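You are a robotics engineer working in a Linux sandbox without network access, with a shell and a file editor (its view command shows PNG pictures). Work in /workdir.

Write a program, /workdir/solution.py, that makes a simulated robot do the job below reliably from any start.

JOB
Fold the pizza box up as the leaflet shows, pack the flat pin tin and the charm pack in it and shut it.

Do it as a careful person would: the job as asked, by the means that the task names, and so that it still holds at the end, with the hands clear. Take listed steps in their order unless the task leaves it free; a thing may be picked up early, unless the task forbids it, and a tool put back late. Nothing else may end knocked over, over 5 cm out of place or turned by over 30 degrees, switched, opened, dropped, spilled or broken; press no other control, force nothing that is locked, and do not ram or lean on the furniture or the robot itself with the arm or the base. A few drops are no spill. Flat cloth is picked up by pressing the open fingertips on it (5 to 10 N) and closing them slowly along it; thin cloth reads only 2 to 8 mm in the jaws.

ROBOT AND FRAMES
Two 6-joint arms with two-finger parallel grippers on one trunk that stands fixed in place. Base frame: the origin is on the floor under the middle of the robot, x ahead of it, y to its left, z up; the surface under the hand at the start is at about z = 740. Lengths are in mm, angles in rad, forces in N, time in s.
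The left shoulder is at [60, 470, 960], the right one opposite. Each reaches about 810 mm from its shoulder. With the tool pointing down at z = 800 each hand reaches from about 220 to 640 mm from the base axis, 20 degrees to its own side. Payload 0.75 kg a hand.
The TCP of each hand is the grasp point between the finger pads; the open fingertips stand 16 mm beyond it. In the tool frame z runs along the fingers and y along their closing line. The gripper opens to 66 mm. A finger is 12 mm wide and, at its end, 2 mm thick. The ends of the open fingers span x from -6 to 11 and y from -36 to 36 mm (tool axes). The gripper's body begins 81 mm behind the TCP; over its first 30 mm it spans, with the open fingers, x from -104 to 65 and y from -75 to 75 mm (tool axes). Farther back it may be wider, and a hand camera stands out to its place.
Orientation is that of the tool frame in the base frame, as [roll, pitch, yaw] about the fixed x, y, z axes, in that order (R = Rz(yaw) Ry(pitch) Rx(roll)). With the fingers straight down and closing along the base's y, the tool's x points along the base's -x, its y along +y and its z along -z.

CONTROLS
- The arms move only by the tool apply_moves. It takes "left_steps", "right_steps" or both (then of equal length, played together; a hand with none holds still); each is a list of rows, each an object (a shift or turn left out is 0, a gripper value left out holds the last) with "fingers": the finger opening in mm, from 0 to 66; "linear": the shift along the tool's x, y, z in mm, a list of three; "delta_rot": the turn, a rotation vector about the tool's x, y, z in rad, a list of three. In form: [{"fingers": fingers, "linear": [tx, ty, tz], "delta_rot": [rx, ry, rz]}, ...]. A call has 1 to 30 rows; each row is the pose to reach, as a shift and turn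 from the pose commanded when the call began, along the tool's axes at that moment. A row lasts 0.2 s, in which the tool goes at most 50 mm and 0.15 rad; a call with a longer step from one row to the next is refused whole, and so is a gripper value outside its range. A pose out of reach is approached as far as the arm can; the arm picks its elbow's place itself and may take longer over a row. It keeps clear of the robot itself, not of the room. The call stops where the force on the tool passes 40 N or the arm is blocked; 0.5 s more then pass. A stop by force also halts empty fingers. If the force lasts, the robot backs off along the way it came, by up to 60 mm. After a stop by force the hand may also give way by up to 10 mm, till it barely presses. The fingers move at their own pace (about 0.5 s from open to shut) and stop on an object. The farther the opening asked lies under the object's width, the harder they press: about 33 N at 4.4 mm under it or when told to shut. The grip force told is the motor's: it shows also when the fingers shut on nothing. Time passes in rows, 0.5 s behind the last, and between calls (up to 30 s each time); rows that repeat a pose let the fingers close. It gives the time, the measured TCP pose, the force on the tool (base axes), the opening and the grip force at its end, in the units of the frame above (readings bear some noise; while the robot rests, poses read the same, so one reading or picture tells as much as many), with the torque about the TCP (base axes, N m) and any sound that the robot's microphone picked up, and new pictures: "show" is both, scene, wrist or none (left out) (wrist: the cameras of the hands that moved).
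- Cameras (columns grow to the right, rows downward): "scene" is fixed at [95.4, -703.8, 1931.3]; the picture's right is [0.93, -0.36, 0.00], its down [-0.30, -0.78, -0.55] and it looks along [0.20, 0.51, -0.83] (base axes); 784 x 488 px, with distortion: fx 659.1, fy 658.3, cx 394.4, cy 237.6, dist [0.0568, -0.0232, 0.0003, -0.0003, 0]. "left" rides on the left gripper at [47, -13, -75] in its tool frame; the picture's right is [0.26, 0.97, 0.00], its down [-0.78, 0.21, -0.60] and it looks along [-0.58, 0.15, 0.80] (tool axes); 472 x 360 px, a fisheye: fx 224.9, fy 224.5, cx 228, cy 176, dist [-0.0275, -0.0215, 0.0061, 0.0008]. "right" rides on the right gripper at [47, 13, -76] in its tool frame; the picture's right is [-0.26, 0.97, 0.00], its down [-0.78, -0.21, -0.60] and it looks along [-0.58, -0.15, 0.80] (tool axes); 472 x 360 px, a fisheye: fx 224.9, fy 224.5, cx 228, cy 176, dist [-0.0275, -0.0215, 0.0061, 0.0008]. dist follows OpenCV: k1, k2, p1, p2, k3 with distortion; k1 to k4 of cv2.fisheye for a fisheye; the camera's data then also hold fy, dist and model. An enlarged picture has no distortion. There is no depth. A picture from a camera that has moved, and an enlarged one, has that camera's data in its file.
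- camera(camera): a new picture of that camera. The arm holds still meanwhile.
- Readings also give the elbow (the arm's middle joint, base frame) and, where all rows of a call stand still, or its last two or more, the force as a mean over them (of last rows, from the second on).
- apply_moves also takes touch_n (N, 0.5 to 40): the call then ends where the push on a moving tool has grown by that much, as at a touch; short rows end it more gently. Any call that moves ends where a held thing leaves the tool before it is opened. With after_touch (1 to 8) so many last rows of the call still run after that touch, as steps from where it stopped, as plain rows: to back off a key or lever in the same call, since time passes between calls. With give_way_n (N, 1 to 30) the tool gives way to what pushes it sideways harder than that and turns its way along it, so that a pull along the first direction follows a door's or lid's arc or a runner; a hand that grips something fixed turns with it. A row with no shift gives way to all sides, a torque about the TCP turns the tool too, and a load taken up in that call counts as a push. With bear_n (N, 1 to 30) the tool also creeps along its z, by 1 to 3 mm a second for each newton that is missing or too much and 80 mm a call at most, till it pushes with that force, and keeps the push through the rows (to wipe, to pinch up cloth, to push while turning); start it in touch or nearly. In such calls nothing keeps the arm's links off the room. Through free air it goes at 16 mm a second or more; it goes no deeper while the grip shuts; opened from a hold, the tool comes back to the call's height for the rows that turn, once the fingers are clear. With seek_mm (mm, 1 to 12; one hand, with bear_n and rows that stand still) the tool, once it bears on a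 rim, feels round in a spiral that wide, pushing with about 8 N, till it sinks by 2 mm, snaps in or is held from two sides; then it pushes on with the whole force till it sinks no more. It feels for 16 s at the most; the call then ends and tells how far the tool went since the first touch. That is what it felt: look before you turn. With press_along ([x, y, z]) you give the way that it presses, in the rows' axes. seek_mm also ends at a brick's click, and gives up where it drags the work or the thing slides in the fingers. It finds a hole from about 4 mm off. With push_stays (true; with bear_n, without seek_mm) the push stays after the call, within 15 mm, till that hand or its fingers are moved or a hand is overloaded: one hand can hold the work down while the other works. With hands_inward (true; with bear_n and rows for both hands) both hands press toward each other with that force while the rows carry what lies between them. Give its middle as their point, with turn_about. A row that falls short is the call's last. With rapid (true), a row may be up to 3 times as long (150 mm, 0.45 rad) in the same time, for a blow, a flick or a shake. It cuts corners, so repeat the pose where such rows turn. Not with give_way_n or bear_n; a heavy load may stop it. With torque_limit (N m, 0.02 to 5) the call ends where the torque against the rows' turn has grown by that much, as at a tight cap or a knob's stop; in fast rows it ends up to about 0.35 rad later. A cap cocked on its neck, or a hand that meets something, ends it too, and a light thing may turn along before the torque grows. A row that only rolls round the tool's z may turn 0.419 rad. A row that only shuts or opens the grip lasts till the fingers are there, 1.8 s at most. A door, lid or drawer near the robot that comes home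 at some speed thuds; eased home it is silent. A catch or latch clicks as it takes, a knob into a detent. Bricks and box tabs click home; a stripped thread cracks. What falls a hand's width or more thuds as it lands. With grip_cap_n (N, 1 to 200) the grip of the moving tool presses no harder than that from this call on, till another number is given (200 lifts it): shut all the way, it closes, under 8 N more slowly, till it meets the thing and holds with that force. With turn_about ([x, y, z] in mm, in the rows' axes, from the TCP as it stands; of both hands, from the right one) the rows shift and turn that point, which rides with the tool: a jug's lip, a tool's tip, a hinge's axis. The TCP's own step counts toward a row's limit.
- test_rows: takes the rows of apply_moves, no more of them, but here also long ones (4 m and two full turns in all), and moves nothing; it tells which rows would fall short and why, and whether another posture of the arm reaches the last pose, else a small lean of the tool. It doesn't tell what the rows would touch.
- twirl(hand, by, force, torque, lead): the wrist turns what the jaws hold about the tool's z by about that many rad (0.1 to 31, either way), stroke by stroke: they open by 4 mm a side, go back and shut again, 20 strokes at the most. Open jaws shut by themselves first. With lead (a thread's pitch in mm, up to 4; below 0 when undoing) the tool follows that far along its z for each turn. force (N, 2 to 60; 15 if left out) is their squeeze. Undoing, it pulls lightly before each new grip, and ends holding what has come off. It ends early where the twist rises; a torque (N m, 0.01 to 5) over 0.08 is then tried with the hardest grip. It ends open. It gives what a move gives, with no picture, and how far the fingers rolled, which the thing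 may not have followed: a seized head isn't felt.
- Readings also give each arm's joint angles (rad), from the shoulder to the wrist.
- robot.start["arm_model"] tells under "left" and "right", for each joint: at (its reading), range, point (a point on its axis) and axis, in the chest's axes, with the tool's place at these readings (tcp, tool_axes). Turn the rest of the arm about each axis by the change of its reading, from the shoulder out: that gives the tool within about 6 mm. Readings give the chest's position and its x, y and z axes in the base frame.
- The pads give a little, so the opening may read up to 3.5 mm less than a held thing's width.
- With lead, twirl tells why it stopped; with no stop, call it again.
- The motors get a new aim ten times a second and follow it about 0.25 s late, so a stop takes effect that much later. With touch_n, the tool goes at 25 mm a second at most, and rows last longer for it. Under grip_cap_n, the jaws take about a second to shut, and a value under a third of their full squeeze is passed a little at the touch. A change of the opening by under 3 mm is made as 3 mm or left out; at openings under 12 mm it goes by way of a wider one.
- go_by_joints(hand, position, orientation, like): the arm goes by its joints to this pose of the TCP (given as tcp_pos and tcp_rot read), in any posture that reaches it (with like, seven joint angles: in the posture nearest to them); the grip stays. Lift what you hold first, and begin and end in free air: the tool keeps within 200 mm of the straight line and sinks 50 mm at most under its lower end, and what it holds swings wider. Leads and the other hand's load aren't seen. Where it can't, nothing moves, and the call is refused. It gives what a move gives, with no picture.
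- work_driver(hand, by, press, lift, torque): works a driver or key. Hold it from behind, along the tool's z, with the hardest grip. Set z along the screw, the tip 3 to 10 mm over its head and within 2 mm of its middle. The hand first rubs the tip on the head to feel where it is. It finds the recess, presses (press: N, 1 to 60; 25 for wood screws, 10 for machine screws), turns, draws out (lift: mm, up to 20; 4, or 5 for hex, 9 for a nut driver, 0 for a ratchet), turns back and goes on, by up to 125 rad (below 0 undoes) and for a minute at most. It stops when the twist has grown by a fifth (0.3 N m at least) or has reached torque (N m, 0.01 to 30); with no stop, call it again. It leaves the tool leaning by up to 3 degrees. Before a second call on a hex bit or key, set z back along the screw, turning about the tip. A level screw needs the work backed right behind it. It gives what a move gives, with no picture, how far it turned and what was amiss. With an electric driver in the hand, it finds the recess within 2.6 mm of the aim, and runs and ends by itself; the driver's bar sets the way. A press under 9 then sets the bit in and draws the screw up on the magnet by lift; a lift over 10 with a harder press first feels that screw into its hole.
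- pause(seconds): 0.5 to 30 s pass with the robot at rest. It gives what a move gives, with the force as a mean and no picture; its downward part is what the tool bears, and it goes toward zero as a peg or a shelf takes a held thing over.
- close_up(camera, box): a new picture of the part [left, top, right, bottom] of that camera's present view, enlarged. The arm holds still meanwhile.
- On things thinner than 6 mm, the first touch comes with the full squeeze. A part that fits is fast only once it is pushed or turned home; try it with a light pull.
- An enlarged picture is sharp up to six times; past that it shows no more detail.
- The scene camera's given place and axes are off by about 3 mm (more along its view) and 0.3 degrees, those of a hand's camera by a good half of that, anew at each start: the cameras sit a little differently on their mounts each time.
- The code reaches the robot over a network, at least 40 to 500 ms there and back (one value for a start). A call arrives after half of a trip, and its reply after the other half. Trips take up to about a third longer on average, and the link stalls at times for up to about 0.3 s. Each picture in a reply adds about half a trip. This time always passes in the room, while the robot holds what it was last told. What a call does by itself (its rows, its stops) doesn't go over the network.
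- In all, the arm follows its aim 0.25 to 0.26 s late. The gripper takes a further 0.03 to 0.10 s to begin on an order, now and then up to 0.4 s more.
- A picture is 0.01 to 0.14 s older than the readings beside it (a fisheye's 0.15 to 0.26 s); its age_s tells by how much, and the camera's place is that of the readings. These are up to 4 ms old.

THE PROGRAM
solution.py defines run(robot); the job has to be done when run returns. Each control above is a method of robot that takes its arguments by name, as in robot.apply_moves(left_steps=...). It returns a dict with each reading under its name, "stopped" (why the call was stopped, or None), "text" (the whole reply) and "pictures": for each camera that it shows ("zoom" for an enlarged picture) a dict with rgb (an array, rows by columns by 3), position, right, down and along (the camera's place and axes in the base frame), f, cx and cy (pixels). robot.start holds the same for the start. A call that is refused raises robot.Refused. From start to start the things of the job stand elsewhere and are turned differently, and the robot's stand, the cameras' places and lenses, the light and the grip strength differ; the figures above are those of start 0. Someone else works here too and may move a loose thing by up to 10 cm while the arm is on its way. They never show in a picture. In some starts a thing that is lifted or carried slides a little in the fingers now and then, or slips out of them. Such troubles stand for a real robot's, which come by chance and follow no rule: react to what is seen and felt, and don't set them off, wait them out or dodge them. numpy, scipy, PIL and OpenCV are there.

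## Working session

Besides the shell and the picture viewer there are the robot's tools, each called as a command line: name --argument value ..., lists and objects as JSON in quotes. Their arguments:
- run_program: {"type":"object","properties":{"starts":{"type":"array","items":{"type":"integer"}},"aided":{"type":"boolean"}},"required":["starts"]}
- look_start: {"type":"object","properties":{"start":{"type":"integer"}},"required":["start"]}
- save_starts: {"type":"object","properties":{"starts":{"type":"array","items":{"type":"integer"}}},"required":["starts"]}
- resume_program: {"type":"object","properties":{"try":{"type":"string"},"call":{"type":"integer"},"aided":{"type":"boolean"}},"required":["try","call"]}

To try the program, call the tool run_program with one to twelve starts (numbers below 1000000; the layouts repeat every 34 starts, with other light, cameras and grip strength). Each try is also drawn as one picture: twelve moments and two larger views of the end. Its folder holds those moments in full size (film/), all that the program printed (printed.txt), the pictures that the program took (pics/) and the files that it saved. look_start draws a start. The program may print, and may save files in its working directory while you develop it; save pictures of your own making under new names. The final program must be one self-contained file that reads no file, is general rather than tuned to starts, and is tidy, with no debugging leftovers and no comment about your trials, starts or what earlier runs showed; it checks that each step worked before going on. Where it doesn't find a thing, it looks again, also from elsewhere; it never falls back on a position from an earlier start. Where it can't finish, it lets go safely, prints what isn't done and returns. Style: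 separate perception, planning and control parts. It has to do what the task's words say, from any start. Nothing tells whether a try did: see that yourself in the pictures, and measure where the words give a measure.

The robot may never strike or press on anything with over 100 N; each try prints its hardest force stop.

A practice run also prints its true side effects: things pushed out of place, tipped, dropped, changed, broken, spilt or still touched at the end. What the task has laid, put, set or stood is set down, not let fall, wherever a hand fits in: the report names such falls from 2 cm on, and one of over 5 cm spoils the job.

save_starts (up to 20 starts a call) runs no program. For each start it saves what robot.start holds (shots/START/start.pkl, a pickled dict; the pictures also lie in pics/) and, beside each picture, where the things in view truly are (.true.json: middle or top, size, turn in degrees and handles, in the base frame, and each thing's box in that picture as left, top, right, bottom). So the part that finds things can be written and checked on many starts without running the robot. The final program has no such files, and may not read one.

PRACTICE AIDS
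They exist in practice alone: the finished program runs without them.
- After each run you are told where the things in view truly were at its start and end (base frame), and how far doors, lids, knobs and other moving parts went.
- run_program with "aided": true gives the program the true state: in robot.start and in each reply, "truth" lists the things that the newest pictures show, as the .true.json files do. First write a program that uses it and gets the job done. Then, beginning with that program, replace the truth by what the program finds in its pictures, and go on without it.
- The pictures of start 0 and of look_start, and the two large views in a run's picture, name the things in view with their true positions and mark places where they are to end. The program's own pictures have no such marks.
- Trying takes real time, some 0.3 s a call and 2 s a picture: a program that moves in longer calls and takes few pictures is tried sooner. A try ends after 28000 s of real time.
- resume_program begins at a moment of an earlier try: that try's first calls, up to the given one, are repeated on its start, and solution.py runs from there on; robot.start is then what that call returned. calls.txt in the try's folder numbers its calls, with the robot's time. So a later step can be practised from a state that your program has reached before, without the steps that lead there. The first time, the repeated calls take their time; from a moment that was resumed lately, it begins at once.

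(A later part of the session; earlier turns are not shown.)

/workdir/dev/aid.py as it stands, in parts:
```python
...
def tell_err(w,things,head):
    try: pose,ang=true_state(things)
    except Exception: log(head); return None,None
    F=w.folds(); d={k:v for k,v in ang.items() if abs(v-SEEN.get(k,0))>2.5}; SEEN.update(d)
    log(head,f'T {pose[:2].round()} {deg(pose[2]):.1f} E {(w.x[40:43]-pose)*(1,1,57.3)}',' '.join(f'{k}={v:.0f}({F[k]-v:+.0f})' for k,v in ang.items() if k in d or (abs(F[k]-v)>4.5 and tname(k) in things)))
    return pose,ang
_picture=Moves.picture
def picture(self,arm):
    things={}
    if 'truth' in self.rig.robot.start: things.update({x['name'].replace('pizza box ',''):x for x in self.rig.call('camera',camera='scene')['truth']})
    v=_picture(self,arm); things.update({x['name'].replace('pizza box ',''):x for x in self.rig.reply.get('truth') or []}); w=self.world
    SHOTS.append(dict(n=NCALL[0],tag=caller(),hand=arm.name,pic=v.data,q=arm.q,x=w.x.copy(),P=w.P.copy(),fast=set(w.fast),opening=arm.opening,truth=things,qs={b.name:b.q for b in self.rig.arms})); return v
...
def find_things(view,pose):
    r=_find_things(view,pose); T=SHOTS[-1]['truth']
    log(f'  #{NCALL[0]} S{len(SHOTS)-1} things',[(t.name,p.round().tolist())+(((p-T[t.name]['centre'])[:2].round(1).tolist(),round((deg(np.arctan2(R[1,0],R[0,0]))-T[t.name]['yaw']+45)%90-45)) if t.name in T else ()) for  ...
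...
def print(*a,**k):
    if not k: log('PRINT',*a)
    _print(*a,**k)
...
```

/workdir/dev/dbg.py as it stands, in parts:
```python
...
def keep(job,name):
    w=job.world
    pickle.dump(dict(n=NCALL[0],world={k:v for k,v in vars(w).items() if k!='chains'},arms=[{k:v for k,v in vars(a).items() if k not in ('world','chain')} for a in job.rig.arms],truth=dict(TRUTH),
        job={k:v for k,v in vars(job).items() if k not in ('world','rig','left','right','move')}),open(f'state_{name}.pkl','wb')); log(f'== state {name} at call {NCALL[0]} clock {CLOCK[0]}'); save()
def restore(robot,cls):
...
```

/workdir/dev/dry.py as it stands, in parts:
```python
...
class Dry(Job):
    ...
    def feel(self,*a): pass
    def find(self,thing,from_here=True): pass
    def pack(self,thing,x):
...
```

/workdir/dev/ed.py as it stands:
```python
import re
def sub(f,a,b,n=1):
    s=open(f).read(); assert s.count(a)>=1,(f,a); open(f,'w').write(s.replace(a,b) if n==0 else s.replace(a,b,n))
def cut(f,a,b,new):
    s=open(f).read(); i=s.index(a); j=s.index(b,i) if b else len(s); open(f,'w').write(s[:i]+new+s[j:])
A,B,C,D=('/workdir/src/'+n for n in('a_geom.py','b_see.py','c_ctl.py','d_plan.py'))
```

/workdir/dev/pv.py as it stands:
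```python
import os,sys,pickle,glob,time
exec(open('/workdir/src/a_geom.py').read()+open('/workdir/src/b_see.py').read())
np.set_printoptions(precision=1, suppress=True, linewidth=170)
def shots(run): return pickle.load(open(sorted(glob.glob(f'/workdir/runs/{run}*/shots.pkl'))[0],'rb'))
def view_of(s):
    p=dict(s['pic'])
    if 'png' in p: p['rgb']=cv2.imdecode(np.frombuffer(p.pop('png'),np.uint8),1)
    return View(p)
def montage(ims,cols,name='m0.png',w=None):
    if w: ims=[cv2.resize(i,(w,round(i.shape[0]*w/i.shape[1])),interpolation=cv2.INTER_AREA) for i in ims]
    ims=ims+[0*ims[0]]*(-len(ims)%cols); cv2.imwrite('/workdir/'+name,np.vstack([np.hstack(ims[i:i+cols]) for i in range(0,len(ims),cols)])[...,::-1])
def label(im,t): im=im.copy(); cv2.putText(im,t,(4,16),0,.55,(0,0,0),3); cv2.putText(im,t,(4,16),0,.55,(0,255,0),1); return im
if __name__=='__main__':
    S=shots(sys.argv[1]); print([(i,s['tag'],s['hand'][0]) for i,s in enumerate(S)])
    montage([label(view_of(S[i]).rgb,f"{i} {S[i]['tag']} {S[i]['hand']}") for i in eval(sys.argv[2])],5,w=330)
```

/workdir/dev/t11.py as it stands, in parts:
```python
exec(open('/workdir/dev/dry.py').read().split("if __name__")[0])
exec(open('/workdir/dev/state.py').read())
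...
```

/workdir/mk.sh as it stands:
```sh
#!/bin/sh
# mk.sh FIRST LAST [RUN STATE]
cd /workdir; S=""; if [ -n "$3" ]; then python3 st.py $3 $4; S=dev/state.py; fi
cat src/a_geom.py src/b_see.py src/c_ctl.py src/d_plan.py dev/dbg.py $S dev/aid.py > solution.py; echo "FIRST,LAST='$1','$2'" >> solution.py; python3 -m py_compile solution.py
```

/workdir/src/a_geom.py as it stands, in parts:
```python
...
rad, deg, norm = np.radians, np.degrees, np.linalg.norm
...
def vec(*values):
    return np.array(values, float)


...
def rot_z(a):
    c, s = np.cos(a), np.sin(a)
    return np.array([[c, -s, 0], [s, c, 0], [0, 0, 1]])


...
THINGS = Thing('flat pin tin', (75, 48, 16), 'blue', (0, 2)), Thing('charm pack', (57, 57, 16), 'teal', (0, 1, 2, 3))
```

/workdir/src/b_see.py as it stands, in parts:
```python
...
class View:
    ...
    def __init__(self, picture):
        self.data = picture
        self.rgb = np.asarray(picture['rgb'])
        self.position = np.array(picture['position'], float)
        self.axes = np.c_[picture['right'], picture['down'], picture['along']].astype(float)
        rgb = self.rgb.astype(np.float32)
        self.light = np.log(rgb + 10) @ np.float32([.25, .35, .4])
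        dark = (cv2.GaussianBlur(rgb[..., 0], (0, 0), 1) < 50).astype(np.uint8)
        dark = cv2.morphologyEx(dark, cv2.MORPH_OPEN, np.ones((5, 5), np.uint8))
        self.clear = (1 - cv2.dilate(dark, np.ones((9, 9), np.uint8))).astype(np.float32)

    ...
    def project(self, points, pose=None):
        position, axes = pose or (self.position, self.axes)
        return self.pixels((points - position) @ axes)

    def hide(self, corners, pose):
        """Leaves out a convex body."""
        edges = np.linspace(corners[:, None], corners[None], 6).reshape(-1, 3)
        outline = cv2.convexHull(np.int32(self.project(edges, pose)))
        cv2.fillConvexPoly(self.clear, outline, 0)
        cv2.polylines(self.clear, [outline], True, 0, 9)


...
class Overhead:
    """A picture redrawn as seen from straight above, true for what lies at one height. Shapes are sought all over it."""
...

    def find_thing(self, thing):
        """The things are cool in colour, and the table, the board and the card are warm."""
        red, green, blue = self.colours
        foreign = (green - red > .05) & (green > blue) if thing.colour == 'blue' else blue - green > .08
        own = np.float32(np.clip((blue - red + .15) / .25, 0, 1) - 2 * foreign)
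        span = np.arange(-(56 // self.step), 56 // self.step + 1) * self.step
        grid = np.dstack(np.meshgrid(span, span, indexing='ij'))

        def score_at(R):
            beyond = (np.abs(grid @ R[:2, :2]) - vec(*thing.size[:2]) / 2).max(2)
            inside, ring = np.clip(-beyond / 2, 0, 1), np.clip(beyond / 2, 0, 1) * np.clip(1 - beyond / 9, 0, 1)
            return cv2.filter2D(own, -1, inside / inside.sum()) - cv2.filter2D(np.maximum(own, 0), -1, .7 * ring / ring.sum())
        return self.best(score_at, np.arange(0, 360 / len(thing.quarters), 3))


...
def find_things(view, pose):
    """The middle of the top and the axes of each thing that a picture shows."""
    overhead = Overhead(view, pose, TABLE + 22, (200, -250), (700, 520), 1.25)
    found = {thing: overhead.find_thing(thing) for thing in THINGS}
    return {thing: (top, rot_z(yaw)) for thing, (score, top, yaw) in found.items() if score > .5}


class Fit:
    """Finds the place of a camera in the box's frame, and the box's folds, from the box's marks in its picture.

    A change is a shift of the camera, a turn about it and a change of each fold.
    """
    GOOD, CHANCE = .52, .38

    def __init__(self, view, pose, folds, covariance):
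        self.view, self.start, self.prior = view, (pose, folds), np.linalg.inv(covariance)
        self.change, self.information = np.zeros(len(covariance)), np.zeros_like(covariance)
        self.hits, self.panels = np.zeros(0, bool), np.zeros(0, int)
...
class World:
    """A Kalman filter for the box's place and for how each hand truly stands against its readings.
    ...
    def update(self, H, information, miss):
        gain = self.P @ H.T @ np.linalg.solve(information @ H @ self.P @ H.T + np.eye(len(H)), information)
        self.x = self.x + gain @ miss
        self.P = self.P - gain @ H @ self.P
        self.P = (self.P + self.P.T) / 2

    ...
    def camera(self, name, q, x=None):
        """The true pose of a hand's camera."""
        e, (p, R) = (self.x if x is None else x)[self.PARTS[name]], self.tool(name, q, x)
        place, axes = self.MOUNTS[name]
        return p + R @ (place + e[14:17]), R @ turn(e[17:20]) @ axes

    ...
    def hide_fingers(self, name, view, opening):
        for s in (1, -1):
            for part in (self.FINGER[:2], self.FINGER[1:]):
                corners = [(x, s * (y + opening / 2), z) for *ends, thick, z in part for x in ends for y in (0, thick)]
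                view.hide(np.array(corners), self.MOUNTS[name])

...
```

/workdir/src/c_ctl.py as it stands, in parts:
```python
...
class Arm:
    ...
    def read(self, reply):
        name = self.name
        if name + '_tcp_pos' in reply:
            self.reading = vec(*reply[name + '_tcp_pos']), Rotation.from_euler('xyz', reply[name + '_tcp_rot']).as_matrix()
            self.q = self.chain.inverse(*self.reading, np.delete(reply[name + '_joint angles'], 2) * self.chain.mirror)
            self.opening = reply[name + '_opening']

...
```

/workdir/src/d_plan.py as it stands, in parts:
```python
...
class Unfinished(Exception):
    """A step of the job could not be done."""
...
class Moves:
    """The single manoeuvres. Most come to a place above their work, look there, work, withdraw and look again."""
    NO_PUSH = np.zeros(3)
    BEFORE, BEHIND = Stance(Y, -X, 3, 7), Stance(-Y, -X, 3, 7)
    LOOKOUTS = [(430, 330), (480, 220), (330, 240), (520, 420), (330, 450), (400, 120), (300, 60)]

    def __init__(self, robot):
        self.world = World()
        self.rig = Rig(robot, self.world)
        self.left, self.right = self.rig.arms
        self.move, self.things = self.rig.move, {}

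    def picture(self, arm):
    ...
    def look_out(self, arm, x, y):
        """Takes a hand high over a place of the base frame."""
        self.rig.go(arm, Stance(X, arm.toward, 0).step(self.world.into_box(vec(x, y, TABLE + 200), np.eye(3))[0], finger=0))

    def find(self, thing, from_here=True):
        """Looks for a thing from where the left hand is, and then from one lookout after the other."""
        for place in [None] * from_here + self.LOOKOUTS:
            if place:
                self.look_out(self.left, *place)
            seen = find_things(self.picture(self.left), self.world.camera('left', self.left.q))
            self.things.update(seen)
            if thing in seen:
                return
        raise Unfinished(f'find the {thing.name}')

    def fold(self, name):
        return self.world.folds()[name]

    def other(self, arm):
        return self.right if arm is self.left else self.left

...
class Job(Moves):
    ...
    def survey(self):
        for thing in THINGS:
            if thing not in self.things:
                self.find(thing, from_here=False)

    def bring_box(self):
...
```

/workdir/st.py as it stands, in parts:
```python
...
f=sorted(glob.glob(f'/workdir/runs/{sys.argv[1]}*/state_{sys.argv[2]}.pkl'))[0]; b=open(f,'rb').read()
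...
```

run_program --starts '[1,2,6,7]' --aided true

```text
start 1: the program ran to its end; ended at 32 s after 26 calls; force stops 0; side effects: none; picture: runs/085_start1/film.png
truly, at the start (base frame, mm): pizza box middle [440.0, -90.0, 741.0], turned -180.0 degrees; flat pin tin middle [515.0, 228.0, 756.0], turned 45.0 degrees; pizza box inside top [440.0, -92.0, 743.0], turned -180.0 degrees; charm pack middle [444.0, 290.0, 756.0], turned 54.0 degrees; pizza box right side middle [324.0, -90.0, 741.0], turned to 0.0 degrees (shut 90.0, open 0.0); pizza box right front ear middle [324.0, 32.0, 741.0], turned to -0.0 degrees (shut 90.0, open 0.0); pizza box right back ear middle [324.0, -211.0, 741.0], turned to 0.0 degrees (shut 90.0, open 0.0); pizza box front wall middle [440.0, 31.0, 741.0], turned to -0.0 degrees (shut 90.0, open 0.0); pizza box back wall middle [440.0, -212.0, 741.0], turned to -0.0 degrees (shut 90.0, open 0.0); pizza box wall top middle [440.0, 59.0, 741.0], turned to -0.0 degrees (shut 90.0, open 0.0); pizza box inner wall middle [440.0, 86.0, 741.0], turned to 0.0 degrees (shut 90.0, open 0.0); pizza box left side middle [556.0, -90.0, 741.0], turned to 0.0 degrees (shut 90.0, open 0.0); pizza box left front ear middle [556.0, 32.0, 741.0], turned to -0.0 degrees (shut 90.0, open 0.0); pizza box left back ear middle [556.0, -211.0, 741.0], turned to 0.0 degrees (shut 90.0, open 0.0); notions board middle [480.0, 259.0, 744.0], turned 49.0 degrees; pizza box right lid wing middle [334.0, -331.0, 741.0], turned to 0.0 degrees (shut 90.0, open 0.0)
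truly, at the end (base frame, mm): pizza box middle [440.0, -90.0, 741.0], turned -180.0 degrees; flat pin tin middle [515.0, 228.0, 756.0], turned 45.0 degrees; pizza box inside top [440.0, -92.0, 743.0], turned -180.0 degrees; charm pack middle [444.0, 290.0, 756.0], turned 54.0 degrees; pizza box back wall middle [440.0, -212.0, 741.0], turned to -0.0 degrees (shut 90.0, open 0.0); pizza box right back ear middle [324.0, -211.0, 741.0], turned to 0.0 degrees (shut 90.0, open 0.0); pizza box right side middle [324.0, -90.0, 741.0], turned to 0.0 degrees (shut 90.0, open 0.0); pizza box left back ear middle [556.0, -211.0, 741.0], turned to 0.0 degrees (shut 90.0, open 0.0); pizza box left side middle [556.0, -90.0, 741.0], turned to 0.0 degrees (shut 90.0, open 0.0); pizza box lid middle [440.0, -328.0, 741.0], turned to 0.0 degrees (shut 90.0, open 0.0); pizza box right lid wing middle [334.0, -331.0, 741.0], turned to 0.0 degrees (shut 90.0, open 0.0); pizza box front wall middle [440.0, 31.0, 741.0], turned to -0.0 degrees (shut 90.0, open 0.0); pizza box left lid wing middle [546.0, -331.0, 741.0], turned to 0.0 degrees (shut 90.0, open 0.0); notions board middle [480.0, 259.0, 744.0], turned 49.0 degrees; pizza box right front ear middle [324.0, 32.0, 741.0], turned to -0.0 degrees (shut 90.0, open 0.0); pizza box wall top middle [440.0, 59.0, 741.0], turned to -0.0 degrees (shut 90.0, open 0.0)
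truly, parts that move: pizza box right side turns from 90 (shut) to 0 (open) degrees: 0 at the start, 0 to 0 on the way, 0 at the end; pizza box right front ear turns from 90 (shut) to 0 (open) degrees: -0 at the start, -0 to -0 on the way, -0 at the end; pizza box right back ear turns from 90 (shut) to 0 (open) degrees: 0 at the start, 0 to 0 on the way, 0 at the end; pizza box front wall turns from 90 (shut) to 0 (open) degrees: -0 at the start, -0 to -0 on the way, -0 at the end; pizza box back wall turns from 90 (shut) to 0 (open) degrees: -0 at the start, -0 to -0 on the way, -0 at the end; pizza box wall top turns from 90 (shut) to 0 (open) degrees: -0 at the start, -0 to -0 on the way, -0 at the end; pizza box inner wall turns from 90 (shut) to 0 (open) degrees: 0 at the start, 0 to 0 on the way, 0 at the end; pizza box left side turns from 90 (shut) to 0 (open) degrees: 0 at the start, 0 to 0 on the way, 0 at the end
^^^^^^^^^^^^^^^^^^^^^^^^^^^^^^^^^^^^^^^^^^^^^^^^^^^^^^^^^^^^^^^^^^^^^^^^^^^^^^^^^^^^^^^^^^^^^^^^^^
_pickle.PicklingError: Can't pickle <class '<run_path>.Thing'>: import of module '<run_path>' failed

start 2: the program ran to its end; ended at 48 s after 32 calls; force stops 0; side effects: none; picture: runs/085_start2/film.png
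truly, at the start (base frame, mm): pizza box middle [390.0, -90.0, 741.0], turned -180.0 degrees; flat pin tin middle [387.0, 286.0, 756.0], turned 161.0 degrees; pizza box inside top [390.0, -92.0, 743.0], turned -180.0 degrees; charm pack middle [363.0, 196.0, 756.0], turned 170.0 degrees; pizza box right side middle [274.0, -90.0, 741.0], turned to 0.0 degrees (shut 90.0, open 0.0); pizza box back wall middle [390.0, -212.0, 741.0], turned to -0.0 degrees (shut 90.0, open 0.0); pizza box right back ear middle [274.0, -211.0, 741.0], turned to 0.0 degrees (shut 90.0, open 0.0); notions board middle [375.0, 241.0, 744.0], turned 165.0 degrees; pizza box front wall middle [390.0, 31.0, 741.0], turned to -0.0 degrees (shut 90.0, open 0.0); pizza box inner wall middle [390.0, 86.0, 741.0], turned to 0.0 degrees (shut 90.0, open 0.0); pizza box right front ear middle [274.0, 32.0, 741.0], turned to -0.0 degrees (shut 90.0, open 0.0); pizza box left side middle [506.0, -90.0, 741.0], turned to 0.0 degrees (shut 90.0, open 0.0); pizza box wall top middle [390.0, 59.0, 741.0], turned to -0.0 degrees (shut 90.0, open 0.0); pizza box left back ear middle [506.0, -211.0, 741.0], turned to 0.0 degrees (shut 90.0, open 0.0); pizza box left front ear middle [506.0, 32.0, 741.0], turned to -0.0 degrees (shut 90.0, open 0.0); pizza box lid middle [390.0, -328.0, 741.0], turned to 0.0 degrees (shut 90.0, open 0.0)
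truly, at the end (base frame, mm): pizza box middle [390.0, -90.0, 741.0], turned -180.0 degrees; flat pin tin middle [387.0, 286.0, 756.0], turned 161.0 degrees; pizza box inside top [390.0, -92.0, 743.0], turned -180.0 degrees; charm pack middle [363.0, 196.0, 756.0], turned 170.0 degrees; pizza box back wall middle [390.0, -212.0, 741.0], turned to -0.0 degrees (shut 90.0, open 0.0); pizza box right back ear middle [274.0, -211.0, 741.0], turned to 0.0 degrees (shut 90.0, open 0.0); pizza box right side middle [274.0, -90.0, 741.0], turned to 0.0 degrees (shut 90.0, open 0.0); pizza box left back ear middle [506.0, -211.0, 741.0], turned to 0.0 degrees (shut 90.0, open 0.0); pizza box left side middle [506.0, -90.0, 741.0], turned to 0.0 degrees (shut 90.0, open 0.0); pizza box lid middle [390.0, -328.0, 741.0], turned to 0.0 degrees (shut 90.0, open 0.0); pizza box right lid wing middle [284.0, -331.0, 741.0], turned to 0.0 degrees (shut 90.0, open 0.0); pizza box front wall middle [390.0, 31.0, 741.0], turned to -0.0 degrees (shut 90.0, open 0.0); pizza box left lid wing middle [496.0, -331.0, 741.0], turned to 0.0 degrees (shut 90.0, open 0.0); pizza box right front ear middle [274.0, 32.0, 741.0], turned to -0.0 degrees (shut 90.0, open 0.0); notions board middle [375.0, 241.0, 744.0], turned 165.0 degrees; pizza box wall top middle [390.0, 59.0, 741.0], turned to -0.0 degrees (shut 90.0, open 0.0)
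truly, parts that move: pizza box right side turns from 90 (shut) to 0 (open) degrees: 0 at the start, 0 to 0 on the way, 0 at the end; pizza box back wall turns from 90 (shut) to 0 (open) degrees: -0 at the start, -0 to -0 on the way, -0 at the end; pizza box right back ear turns from 90 (shut) to 0 (open) degrees: 0 at the start, 0 to 0 on the way, 0 at the end; pizza box front wall turns from 90 (shut) to 0 (open) degrees: -0 at the start, -0 to -0 on the way, -0 at the end; pizza box inner wall turns from 90 (shut) to 0 (open) degrees: 0 at the start, 0 to 0 on the way, 0 at the end; pizza box right front ear turns from 90 (shut) to 0 (open) degrees: -0 at the start, -0 to -0 on the way, -0 at the end; pizza box left side turns from 90 (shut) to 0 (open) degrees: 0 at the start, 0 to 0 on the way, 0 at the end; pizza box wall top turns from 90 (shut) to 0 (open) degrees: -0 at the start, -0 to -0 on the way, -0 at the end
^^^^^^^^^^^^^^^^^^^^^^^^^^^^^^^^^^^^^^^^^^^^^^^^^^^^^^^^^^^^^^^^^^^^^^^^^^^^^^^^^^^^^^^^^^^^^^^^^^
_pickle.PicklingError: Can't pickle <class '<run_path>.Thing'>: import of module '<run_path>' failed

start 6: the program ran to its end; ended at 34 s after 29 calls; force stops 0; side effects: none; picture: runs/085_start6/film.png
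truly, at the start (base frame, mm): pizza box middle [390.0, -90.0, 741.0], turned -180.0 degrees; flat pin tin middle [320.0, 224.0, 756.0], turned -109.0 degrees; pizza box inside top [390.0, -92.0, 743.0], turned -180.0 degrees; charm pack middle [410.0, 200.0, 756.0], turned -100.0 degrees; pizza box right side middle [274.0, -90.0, 741.0], turned to 0.0 degrees (shut 90.0, open 0.0); pizza box back wall middle [390.0, -212.0, 741.0], turned to -0.0 degrees (shut 90.0, open 0.0); pizza box right back ear middle [274.0, -211.0, 741.0], turned to 0.0 degrees (shut 90.0, open 0.0); pizza box front wall middle [390.0, 31.0, 741.0], turned to -0.0 degrees (shut 90.0, open 0.0); notions board middle [365.0, 212.0, 744.0], turned -105.0 degrees; pizza box right front ear middle [274.0, 32.0, 741.0], turned to -0.0 degrees (shut 90.0, open 0.0); pizza box left side middle [506.0, -90.0, 741.0], turned to 0.0 degrees (shut 90.0, open 0.0); pizza box wall top middle [390.0, 59.0, 741.0], turned to -0.0 degrees (shut 90.0, open 0.0); pizza box inner wall middle [390.0, 86.0, 741.0], turned to 0.0 degrees (shut 90.0, open 0.0); pizza box left back ear middle [506.0, -211.0, 741.0], turned to 0.0 degrees (shut 90.0, open 0.0); pizza box left front ear middle [506.0, 32.0, 741.0], turned to -0.0 degrees (shut 90.0, open 0.0); pizza box lid middle [390.0, -328.0, 741.0], turned to 0.0 degrees (shut 90.0, open 0.0)
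truly, at the end (base frame, mm): pizza box middle [390.0, -90.0, 741.0], turned -180.0 degrees; flat pin tin middle [320.0, 224.0, 756.0], turned -109.0 degrees; pizza box inside top [390.0, -92.0, 743.0], turned -180.0 degrees; charm pack middle [410.0, 200.0, 756.0], turned -100.0 degrees; pizza box back wall middle [390.0, -212.0, 741.0], turned to -0.0 degrees (shut 90.0, open 0.0); pizza box right back ear middle [274.0, -211.0, 741.0], turned to 0.0 degrees (shut 90.0, open 0.0); pizza box right side middle [274.0, -90.0, 741.0], turned to 0.0 degrees (shut 90.0, open 0.0); pizza box left back ear middle [506.0, -211.0, 741.0], turned to 0.0 degrees (shut 90.0, open 0.0); pizza box left side middle [506.0, -90.0, 741.0], turned to 0.0 degrees (shut 90.0, open 0.0); pizza box lid middle [390.0, -328.0, 741.0], turned to 0.0 degrees (shut 90.0, open 0.0); pizza box right lid wing middle [284.0, -331.0, 741.0], turned to 0.0 degrees (shut 90.0, open 0.0); pizza box front wall middle [390.0, 31.0, 741.0], turned to -0.0 degrees (shut 90.0, open 0.0); pizza box left lid wing middle [496.0, -331.0, 741.0], turned to 0.0 degrees (shut 90.0, open 0.0); pizza box right front ear middle [274.0, 32.0, 741.0], turned to -0.0 degrees (shut 90.0, open 0.0); pizza box wall top middle [390.0, 59.0, 741.0], turned to -0.0 degrees (shut 90.0, open 0.0); notions board middle [365.0, 212.0, 744.0], turned -105.0 degrees
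truly, parts that move: pizza box right side turns from 90 (shut) to 0 (open) degrees: 0 at the start, 0 to 0 on the way, 0 at the end; pizza box back wall turns from 90 (shut) to 0 (open) degrees: -0 at the start, -0 to -0 on the way, -0 at the end; pizza box right back ear turns from 90 (shut) to 0 (open) degrees: 0 at the start, 0 to 0 on the way, 0 at the end; pizza box front wall turns from 90 (shut) to 0 (open) degrees: -0 at the start, -0 to -0 on the way, -0 at the end; pizza box right front ear turns from 90 (shut) to 0 (open) degrees: -0 at the start, -0 to -0 on the way, -0 at the end; pizza box left side turns from 90 (shut) to 0 (open) degrees: 0 at the start, 0 to 0 on the way, 0 at the end; pizza box wall top turns from 90 (shut) to 0 (open) degrees: -0 at the start, -0 to -0 on the way, -0 at the end; pizza box inner wall turns from 90 (shut) to 0 (open) degrees: 0 at the start, 0 to 0 on the way, 0 at the end
^^^^^^^^^^^^^^^^^^^^^^^^^^^^^^^^^^^^^^^^^^^^^^^^^^^^^^^^^^^^^^^^^^^^^^^^^^^^^^^^^^^^^^^^^^^^^^^^^^
_pickle.PicklingError: Can't pickle <class '<run_path>.Thing'>: import of module '<run_path>' failed

start 7: the program ran to its end; ended at 31 s after 26 calls; force stops 0; side effects: none; picture: runs/085_start7/film.png
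truly, at the start (base frame, mm): pizza box middle [440.0, -140.0, 741.0], turned 180.0 degrees; flat pin tin middle [423.0, 274.0, 756.0], turned -168.0 degrees; pizza box inside top [440.0, -142.0, 743.0], turned 180.0 degrees; charm pack middle [448.0, 183.0, 756.0], turned -159.0 degrees; pizza box right side middle [324.0, -140.0, 741.0], turned to 0.0 degrees (shut 90.0, open 0.0); pizza box right front ear middle [324.0, -18.0, 741.0], turned to -0.0 degrees (shut 90.0, open 0.0); pizza box right back ear middle [324.0, -261.0, 741.0], turned to 0.0 degrees (shut 90.0, open 0.0); pizza box front wall middle [440.0, -19.0, 741.0], turned to -0.0 degrees (shut 90.0, open 0.0); pizza box back wall middle [440.0, -262.0, 741.0], turned to -0.0 degrees (shut 90.0, open 0.0); pizza box wall top middle [440.0, 9.0, 741.0], turned to -0.0 degrees (shut 90.0, open 0.0); pizza box inner wall middle [440.0, 36.0, 741.0], turned to 0.0 degrees (shut 90.0, open 0.0); pizza box left side middle [556.0, -140.0, 741.0], turned to 0.0 degrees (shut 90.0, open 0.0); pizza box right lid wing middle [334.0, -381.0, 741.0], turned to 0.0 degrees (shut 90.0, open 0.0); pizza box left front ear middle [556.0, -18.0, 741.0], turned to -0.0 degrees (shut 90.0, open 0.0); pizza box left back ear middle [556.0, -261.0, 741.0], turned to 0.0 degrees (shut 90.0, open 0.0); pizza box lid middle [440.0, -378.0, 741.0], turned to 0.0 degrees (shut 90.0, open 0.0)
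truly, at the end (base frame, mm): pizza box middle [440.0, -140.0, 741.0], turned 180.0 degrees; flat pin tin middle [423.0, 274.0, 756.0], turned -168.0 degrees; pizza box inside top [440.0, -142.0, 743.0], turned 180.0 degrees; charm pack middle [448.0, 183.0, 756.0], turned -159.0 degrees; pizza box back wall middle [440.0, -262.0, 741.0], turned to -0.0 degrees (shut 90.0, open 0.0); pizza box right back ear middle [324.0, -261.0, 741.0], turned to 0.0 degrees (shut 90.0, open 0.0); pizza box right side middle [324.0, -140.0, 741.0], turned to 0.0 degrees (shut 90.0, open 0.0); pizza box left back ear middle [556.0, -261.0, 741.0], turned to 0.0 degrees (shut 90.0, open 0.0); pizza box left side middle [556.0, -140.0, 741.0], turned to 0.0 degrees (shut 90.0, open 0.0); pizza box lid middle [440.0, -378.0, 741.0], turned to 0.0 degrees (shut 90.0, open 0.0); pizza box right lid wing middle [334.0, -381.0, 741.0], turned to 0.0 degrees (shut 90.0, open 0.0); pizza box front wall middle [440.0, -19.0, 741.0], turned to -0.0 degrees (shut 90.0, open 0.0); pizza box left lid wing middle [546.0, -381.0, 741.0], turned to 0.0 degrees (shut 90.0, open 0.0); notions board middle [435.0, 229.0, 744.0], turned -164.0 degrees; pizza box right front ear middle [324.0, -18.0, 741.0], turned to -0.0 degrees (shut 90.0, open 0.0); pizza box wall top middle [440.0, 9.0, 741.0], turned to -0.0 degrees (shut 90.0, open 0.0)
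truly, parts that move: pizza box right side turns from 90 (shut) to 0 (open) degrees: 0 at the start, 0 to 0 on the way, 0 at the end; pizza box right front ear turns from 90 (shut) to 0 (open) degrees: -0 at the start, -0 to -0 on the way, -0 at the end; pizza box right back ear turns from 90 (shut) to 0 (open) degrees: 0 at the start, 0 to 0 on the way, 0 at the end; pizza box front wall turns from 90 (shut) to 0 (open) degrees: -0 at the start, -0 to -0 on the way, -0 at the end; pizza box back wall turns from 90 (shut) to 0 (open) degrees: -0 at the start, -0 to -0 on the way, -0 at the end; pizza box wall top turns from 90 (shut) to 0 (open) degrees: -0 at the start, -0 to -0 on the way, -0 at the end; pizza box inner wall turns from 90 (shut) to 0 (open) degrees: 0 at the start, 0 to 0 on the way, 0 at the end; pizza box left side turns from 90 (shut) to 0 (open) degrees: 0 at the start, 0 to 0 on the way, 0 at the end
^^^^^^^^^^^^^^^^^^^^^^^^^^^^^^^^^^^^^^^^^^^^^^^^^^^^^^^^^^^^^^^^^^^^^^^^^^^^^^^^^^^^^^^^^^^^^^^^^^
_pickle.PicklingError: Can't pickle <class '<run_path>.Thing'>: import of module '<run_path>' failed
```

```bash
cd /workdir && for s in 1 2 6 7; do grep -E ' S[0-9]' runs/085_start$s/log.txt | cut -c1-170; done
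```

```text
  #7 S0 calibrate l n338 q0.78 0.4s T [440. -91.] 0.0 E [-0.6 -1.2  0.2] 
  #10 S1 calibrate l n364 q0.88 0.3s T [440. -91.] 0.0 E [-0.7 -0.9  0.1] 
  #13 S2 calibrate l n233 q0.85 0.3s T [440. -91.] 0.0 E [-0.7 -0.9 -0. ] 
  #17 S3 calibrate r n393 q0.78 0.4s T [440. -90.] 0.1 E [-1.  -0.4 -0. ] 
  #20 S4 calibrate r n339 q0.85 0.3s T [440. -91.] -0.0 E [-1.3 -0.1 -0.2] 
  #23 S5 calibrate r n211 q0.77 0.3s T [440. -91.] 0.0 E [-1.  -0.   0.1] 
  #26 S6 things [('flat pin tin', [519.0, 226.0, 762.0], [3.8, -1.8], 6), ('charm pack', [444.0, 291.0, 762.0], [-0.2, 1.2], 0)]
  #7 S0 calibrate l n360 q0.76 0.4s T [390. -91.] -0.0 E [-0.1  2.8 -0.2] 
  #10 S1 calibrate l n365 q0.88 0.3s T [390. -91.] -0.0 E [-0.1  1.5 -0.7] 
  #13 S2 calibrate l n264 q0.81 0.3s T [390. -91.] 0.0 E [-0.1  1.6 -0.8] 
  #17 S3 calibrate r n374 q0.82 0.4s T [390. -90.] 0.1 E [ 0.5 -0.2 -0.7] 
  #20 S4 calibrate r n336 q0.76 0.3s T [390. -91.] -0.0 E [ 0.2  0.3 -0.9] 
  #23 S5 calibrate r n209 q0.74 0.2s T [390. -91.] 0.0 E [ 0.6  0.6 -0.4] 
  #26 S6 things [('flat pin tin', [388.0, 290.0, 762.0], [0.5, 4.0], 1)]
  #29 S7 things [('flat pin tin', [389.0, 292.0, 762.0], [1.8, 6.5], 1)]
  #32 S8 things [('flat pin tin', [389.0, 290.0, 762.0], [1.8, 4.0], -2), ('charm pack', [362.0, 200.0, 762.0], [-0.5, 4.0], 1)]
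  #7 S0 calibrate l n344 q0.75 0.5s T [390. -91.] -0.0 E [-3.4 -1.  -0.4] 
  #10 S1 calibrate l n363 q0.83 0.3s T [390. -91.] -0.0 E [-3.2  0.  -0.2] 
  #13 S2 calibrate l n252 q0.75 0.3s T [390. -91.] 0.0 E [-3.3 -0.  -0.4] 
  #17 S3 calibrate r n375 q0.73 0.3s T [390. -90.] 0.1 E [-0.7 -1.9 -0.2] 
  #20 S4 calibrate r n330 q0.85 0.3s T [390. -91.] -0.0 E [-0.2 -1.9  0. ] 
  #23 S5 calibrate r n205 q0.73 0.2s T [390. -91.] 0.0 E [ 0.  -1.7  0.4] 
  #26 S6 things []
  #29 S7 things [('flat pin tin', [316.0, 225.0, 762.0], [-3.8, 1.0], 1), ('charm pack', [408.0, 201.0, 762.0], [-2.5, 1.2], 1)]
  #7 S0 calibrate l n352 q0.76 0.5s T [ 440. -141.] -0.0 E [ 1.5  0.3 -0.4] 
  #10 S1 calibrate l n364 q0.83 0.3s T [ 440. -141.] 0.0 E [ 1.1  0.9 -0.2] 
  #13 S2 calibrate l n260 q0.82 0.3s T [ 440. -141.] 0.0 E [ 1.1  0.6 -0.4] 
  #17 S3 calibrate r n378 q0.84 0.4s T [ 440. -140.] 0.1 E [ 2.9 -2.8 -0.3] 
  #20 S4 calibrate r n334 q0.89 0.3s T [ 440. -141.] -0.0 E [ 3.3 -2.8 -0. ] 
  #23 S5 calibrate r n214 q0.82 0.3s T [ 440. -141.] 0.0 E [ 3.2 -2.7  0.2] 
  #26 S6 things [('flat pin tin', [426.0, 275.0, 762.0], [3.2, 1.0], 0), ('charm pack', [452.0, 181.0, 762.0], [4.5, -1.8], 0)]
```

```bash
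cd /workdir && cat > dev/tv.py <<'EOF'
exec(open('/workdir/dev/pv.py').read().split("if __name__")[0])
ims=[]
for r,I in eval(sys.argv[1]):
    S=shots(r)
    for i in I:
        s=S[i]; w=World(); w.x=s['x']; v=view_of(s); o=Overhead(v,w.camera('left',s['q']),762,(200,-250),(700,520),1.25); f=[o.find_thing(t) for t in THINGS]; im=v.rgb.copy()
        for t,(sc,top,yaw) in zip(THINGS,f):
            c=top+(np.array([(1,1,0),(1,-1,0),(-1,-1,0),(-1,1,0)])*t.size/2)@rot_z(yaw).T; cv2.polylines(im,[np.int32(v.project(c,w.camera('left',s['q'])))],True,(255,0,0),1)
        ims.append(label(im,f"{r} {i} {f[0][0]:.2f} {f[1][0]:.2f}"))
montage(ims,3)
EOF
python3 dev/tv.py "[('085_start2',(6,7)),('085_start6',(6,))]"
```

```text
(no output)
```

View /workdir/m0.png

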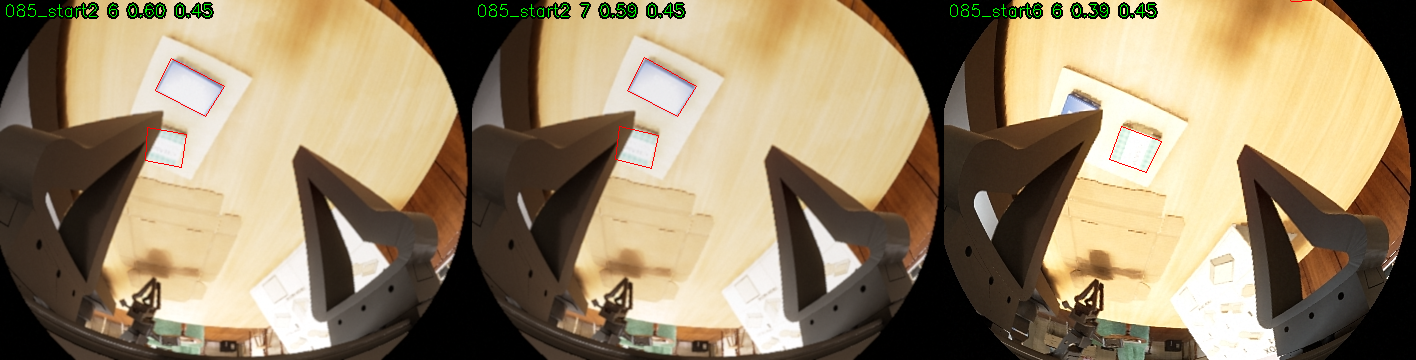

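```bash
cd /workdir && python3 - <<'EOF'
exec(open('/workdir/dev/ed.py').read())
sub(B,"self.rgb = np.asarray(picture['rgb'])","self.rgb = np.array(picture['rgb'], np.uint8, order='C')")
sub(B,"""        cv2.fillConvexPoly(self.clear, outline, 0)
        cv2.polylines(self.clear, [outline], True, 0, 9)
""","""        for image in (self.clear, self.rgb):
            cv2.fillConvexPoly(image, outline, 0)
            cv2.polylines(image, [outline], True, 0, 9)
""")
cut(B,'    def find_thing(self','        span = np.arange(-(56','''    def find_thing(self, thing, taken=()):
        """The things are small and cool in colour, or white with glare; the table, the board and the card are warm."""
        red, green, blue = self.colours
        cool = np.uint8(255 * np.clip((blue - red + .15) / .25, 0, 1) * (blue > 4))
        cool = cv2.morphologyEx(cool, cv2.MORPH_TOPHAT, cv2.getStructuringElement(cv2.MORPH_ELLIPSE, (int(76 / self.step) | 1,) * 2))
        teal = 1. * ((green - red > .05) & (green > blue)) - (blue - green > .08)
        own = np.float32(cool / 255 * (1 + np.minimum(2 * teal * (1 if thing.colour == 'teal' else -1), .3)))
        for place in taken:
            cv2.circle(own, np.int32((place - self.origin)[1::-1] / self.step).tolist(), int(34 / self.step), 0, -1)
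''')
cut(B,"    found = {thing: overhead","\n\nclass Fit",'''    found, taken = {}, []
    for first, thing in sorted(((overhead.find_thing(thing), thing) for thing in THINGS), key=lambda f: -f[0][0]):
        score, top, yaw = overhead.find_thing(thing, taken) if any(norm(first[1] - p) < 50 for p in taken) else first
        if score > .4:
            found[thing] = top, rot_z(yaw)
            taken.append(top)
    return found
''')
sub(D,"LOOKOUTS = [(430, 330), (480, 220), (330, 240), (520, 420), (330, 450), (400, 120), (300, 60)]","LOOKOUTS = [(430, 290), (330, 220), (490, 200), (520, 400), (330, 430), (400, 120), (300, 60)]")
sub(D,"""        for thing in THINGS:
            if thing not in self.things:
                self.find(thing, from_here=False)
""","""        self.find(*THINGS, from_here=False)
""")
cut(D,"    def find(self, thing","    def fold(self",'''    def find(self, *things, from_here=True):
        """Looks for things from where the left hand is, and then from one lookout after the other."""
        for place in [None] * from_here + self.LOOKOUTS:
            if place:
                self.look_out(self.left, *place)
            seen = find_things(self.picture(self.left), self.world.camera('left', self.left.q))
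            self.things.update(seen)
            things = [thing for thing in things if thing not in seen]
            if not things:
                return
        raise Unfinished(f'find the {things[0].name}')

''')
sub('dev/dry.py','def find(self,thing,from_here=True)','def find(self,*thing,from_here=True)')
sub('dev/dbg.py',"job={k:v for k,v in","job={k:({tuple(t):p for t,p in v.items()} if k=='things' else v) for k,v in")
sub('dev/aid.py',"E {(w.x[40:43]-pose)*(1,1,57.3)}'","E {(w.x[40:43]-pose-getattr(w,'gauge',0))*(1,1,57.3)}'")
sub('dev/aid.py',"    return pose,ang\n","    if 'calibrate' in head and len(SHOTS)>5: w.gauge=w.x[40:43]-pose\n    return pose,ang\n")
EOF
python3 - <<'EOF'
exec(open('/workdir/dev/pv.py').read().split("if __name__")[0])
for r in ('080','082_start4','082_start8','082_start30','085_start1','085_start2','085_start6','085_start7'):
    for i,s in enumerate(shots(r)):
        if s['tag']!='find' or (r[:3]=='082' and i in(7,64,67,69,70,72,73)): continue
        w=World(); w.x[:43]=s['x'][:43]; v=view_of(s); w.hide_fingers('left',v,s['opening']); T=s.get('truth') or s['things']; t0=time.time()
        o=Overhead(v,w.camera('left',s['q']),762,(200,-250),(700,520),1.25); f=[o.find_thing(t) for t in THINGS]
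        print(r,i,[(round(float(sc),2),(top-T[t.name]['centre'])[:2].round().tolist() if T.get(t.name) else None) for t,(sc,top,yaw) in zip(THINGS,f)],round(time.time()-t0,1))
EOF
./mk.sh calibrate finish
```

```text
080 33 [(0.03, [7.0, -236.0]), (0.04, [-73.0, -192.0])] 2.2
080 34 [(0.04, [8.0, -236.0]), (0.04, [-73.0, -192.0])] 2.2
080 35 [(1.12, [-2.0, 1.0]), (0.47, [-2.0, 2.0])] 2.3
080 36 [(0.17, [204.0, -340.0]), (0.56, [0.0, 3.0])] 2.2
080 37 [(0.16, [206.0, -339.0]), (0.55, [0.0, 3.0])] 2.1
080 38 [(0.19, [204.0, -340.0]), (0.56, [0.0, 3.0])] 2.2
080 39 [(1.17, [-0.0, 0.0]), (0.05, [174.0, 279.0])] 2.3
080 40 [(1.19, [0.0, 4.0]), (0.61, [3.0, 3.0])] 2.4
082_start4 6 [(1.12, [-1.0, 4.0]), (0.54, [-2.0, 3.0])] 2.5
082_start4 63 [(0.0, [58.0, -236.0]), (0.0, [-35.0, -221.0])] 2.4
082_start4 66 [(0.4, [-6.0, -31.0]), (0.4, [-0.0, 0.0])] 2.3
082_start4 75 [(0.53, [0.0, -21.0]), (0.5, [-2.0, 0.0])] 2.3
082_start8 6 [(1.26, [-2.0, 2.0]), (0.82, [-1.0, 0.0])] 2.3
082_start30 6 [(0.71, [-1.0, 2.0]), (0.49, [-1.0, 1.0])] 2.3
085_start1 6 [(0.86, [-2.0, 3.0]), (0.57, [54.0, 2.0])] 2.3
085_start2 6 [(0.64, [0.0, 4.0]), (0.47, [17.0, -4.0])] 2.3
085_start2 7 [(0.64, [2.0, 6.0]), (0.47, [4.0, 2.0])] 2.3
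085_start2 8 [(0.73, [2.0, 3.0]), (0.68, [-0.0, 4.0])] 2.4
085_start6 6 [(0.37, [314.0, -190.0]), (0.41, [-2.0, 4.0])] 2.5
085_start6 7 [(1.15, [-4.0, 1.0]), (0.53, [-2.0, 1.0])] 2.5
085_start7 6 [(0.58, [3.0, 2.0]), (0.64, [4.0, -0.0])] 2.6
```

```bash
cd /workdir && python3 - <<'EOF'
exec(open('/workdir/dev/pv.py').read().split("if __name__")[0])
ims=[];im2=[]
for r,i in (('080',35),('080',36),('082_start4',6),('082_start30',6),('085_start1',6),('085_start2',8),('085_start6',7),('085_start7',6)):
    s=shots(r)[i]; w=World(); w.x[:43]=s['x'][:43]; v=view_of(s); w.hide_fingers('left',v,s['opening']); T=s.get('truth') or s['things']; c=vec(*T['charm pack' if i==36 else 'notions board']['centre'][:2])
    o=Overhead(v,w.camera('left',s['q']),762,c-110,c+110,1.25); ims.append(np.uint8(np.exp(np.moveaxis(o.colours,0,2))-9.9)); b=o.colours[2]-o.colours[0]
    im2.append(cv2.applyColorMap(np.uint8(np.clip((b+.6)/.8,0,1)*255),cv2.COLORMAP_TURBO)[...,::-1])
montage(ims+im2,8)
EOF
```

```text
(no output)
```

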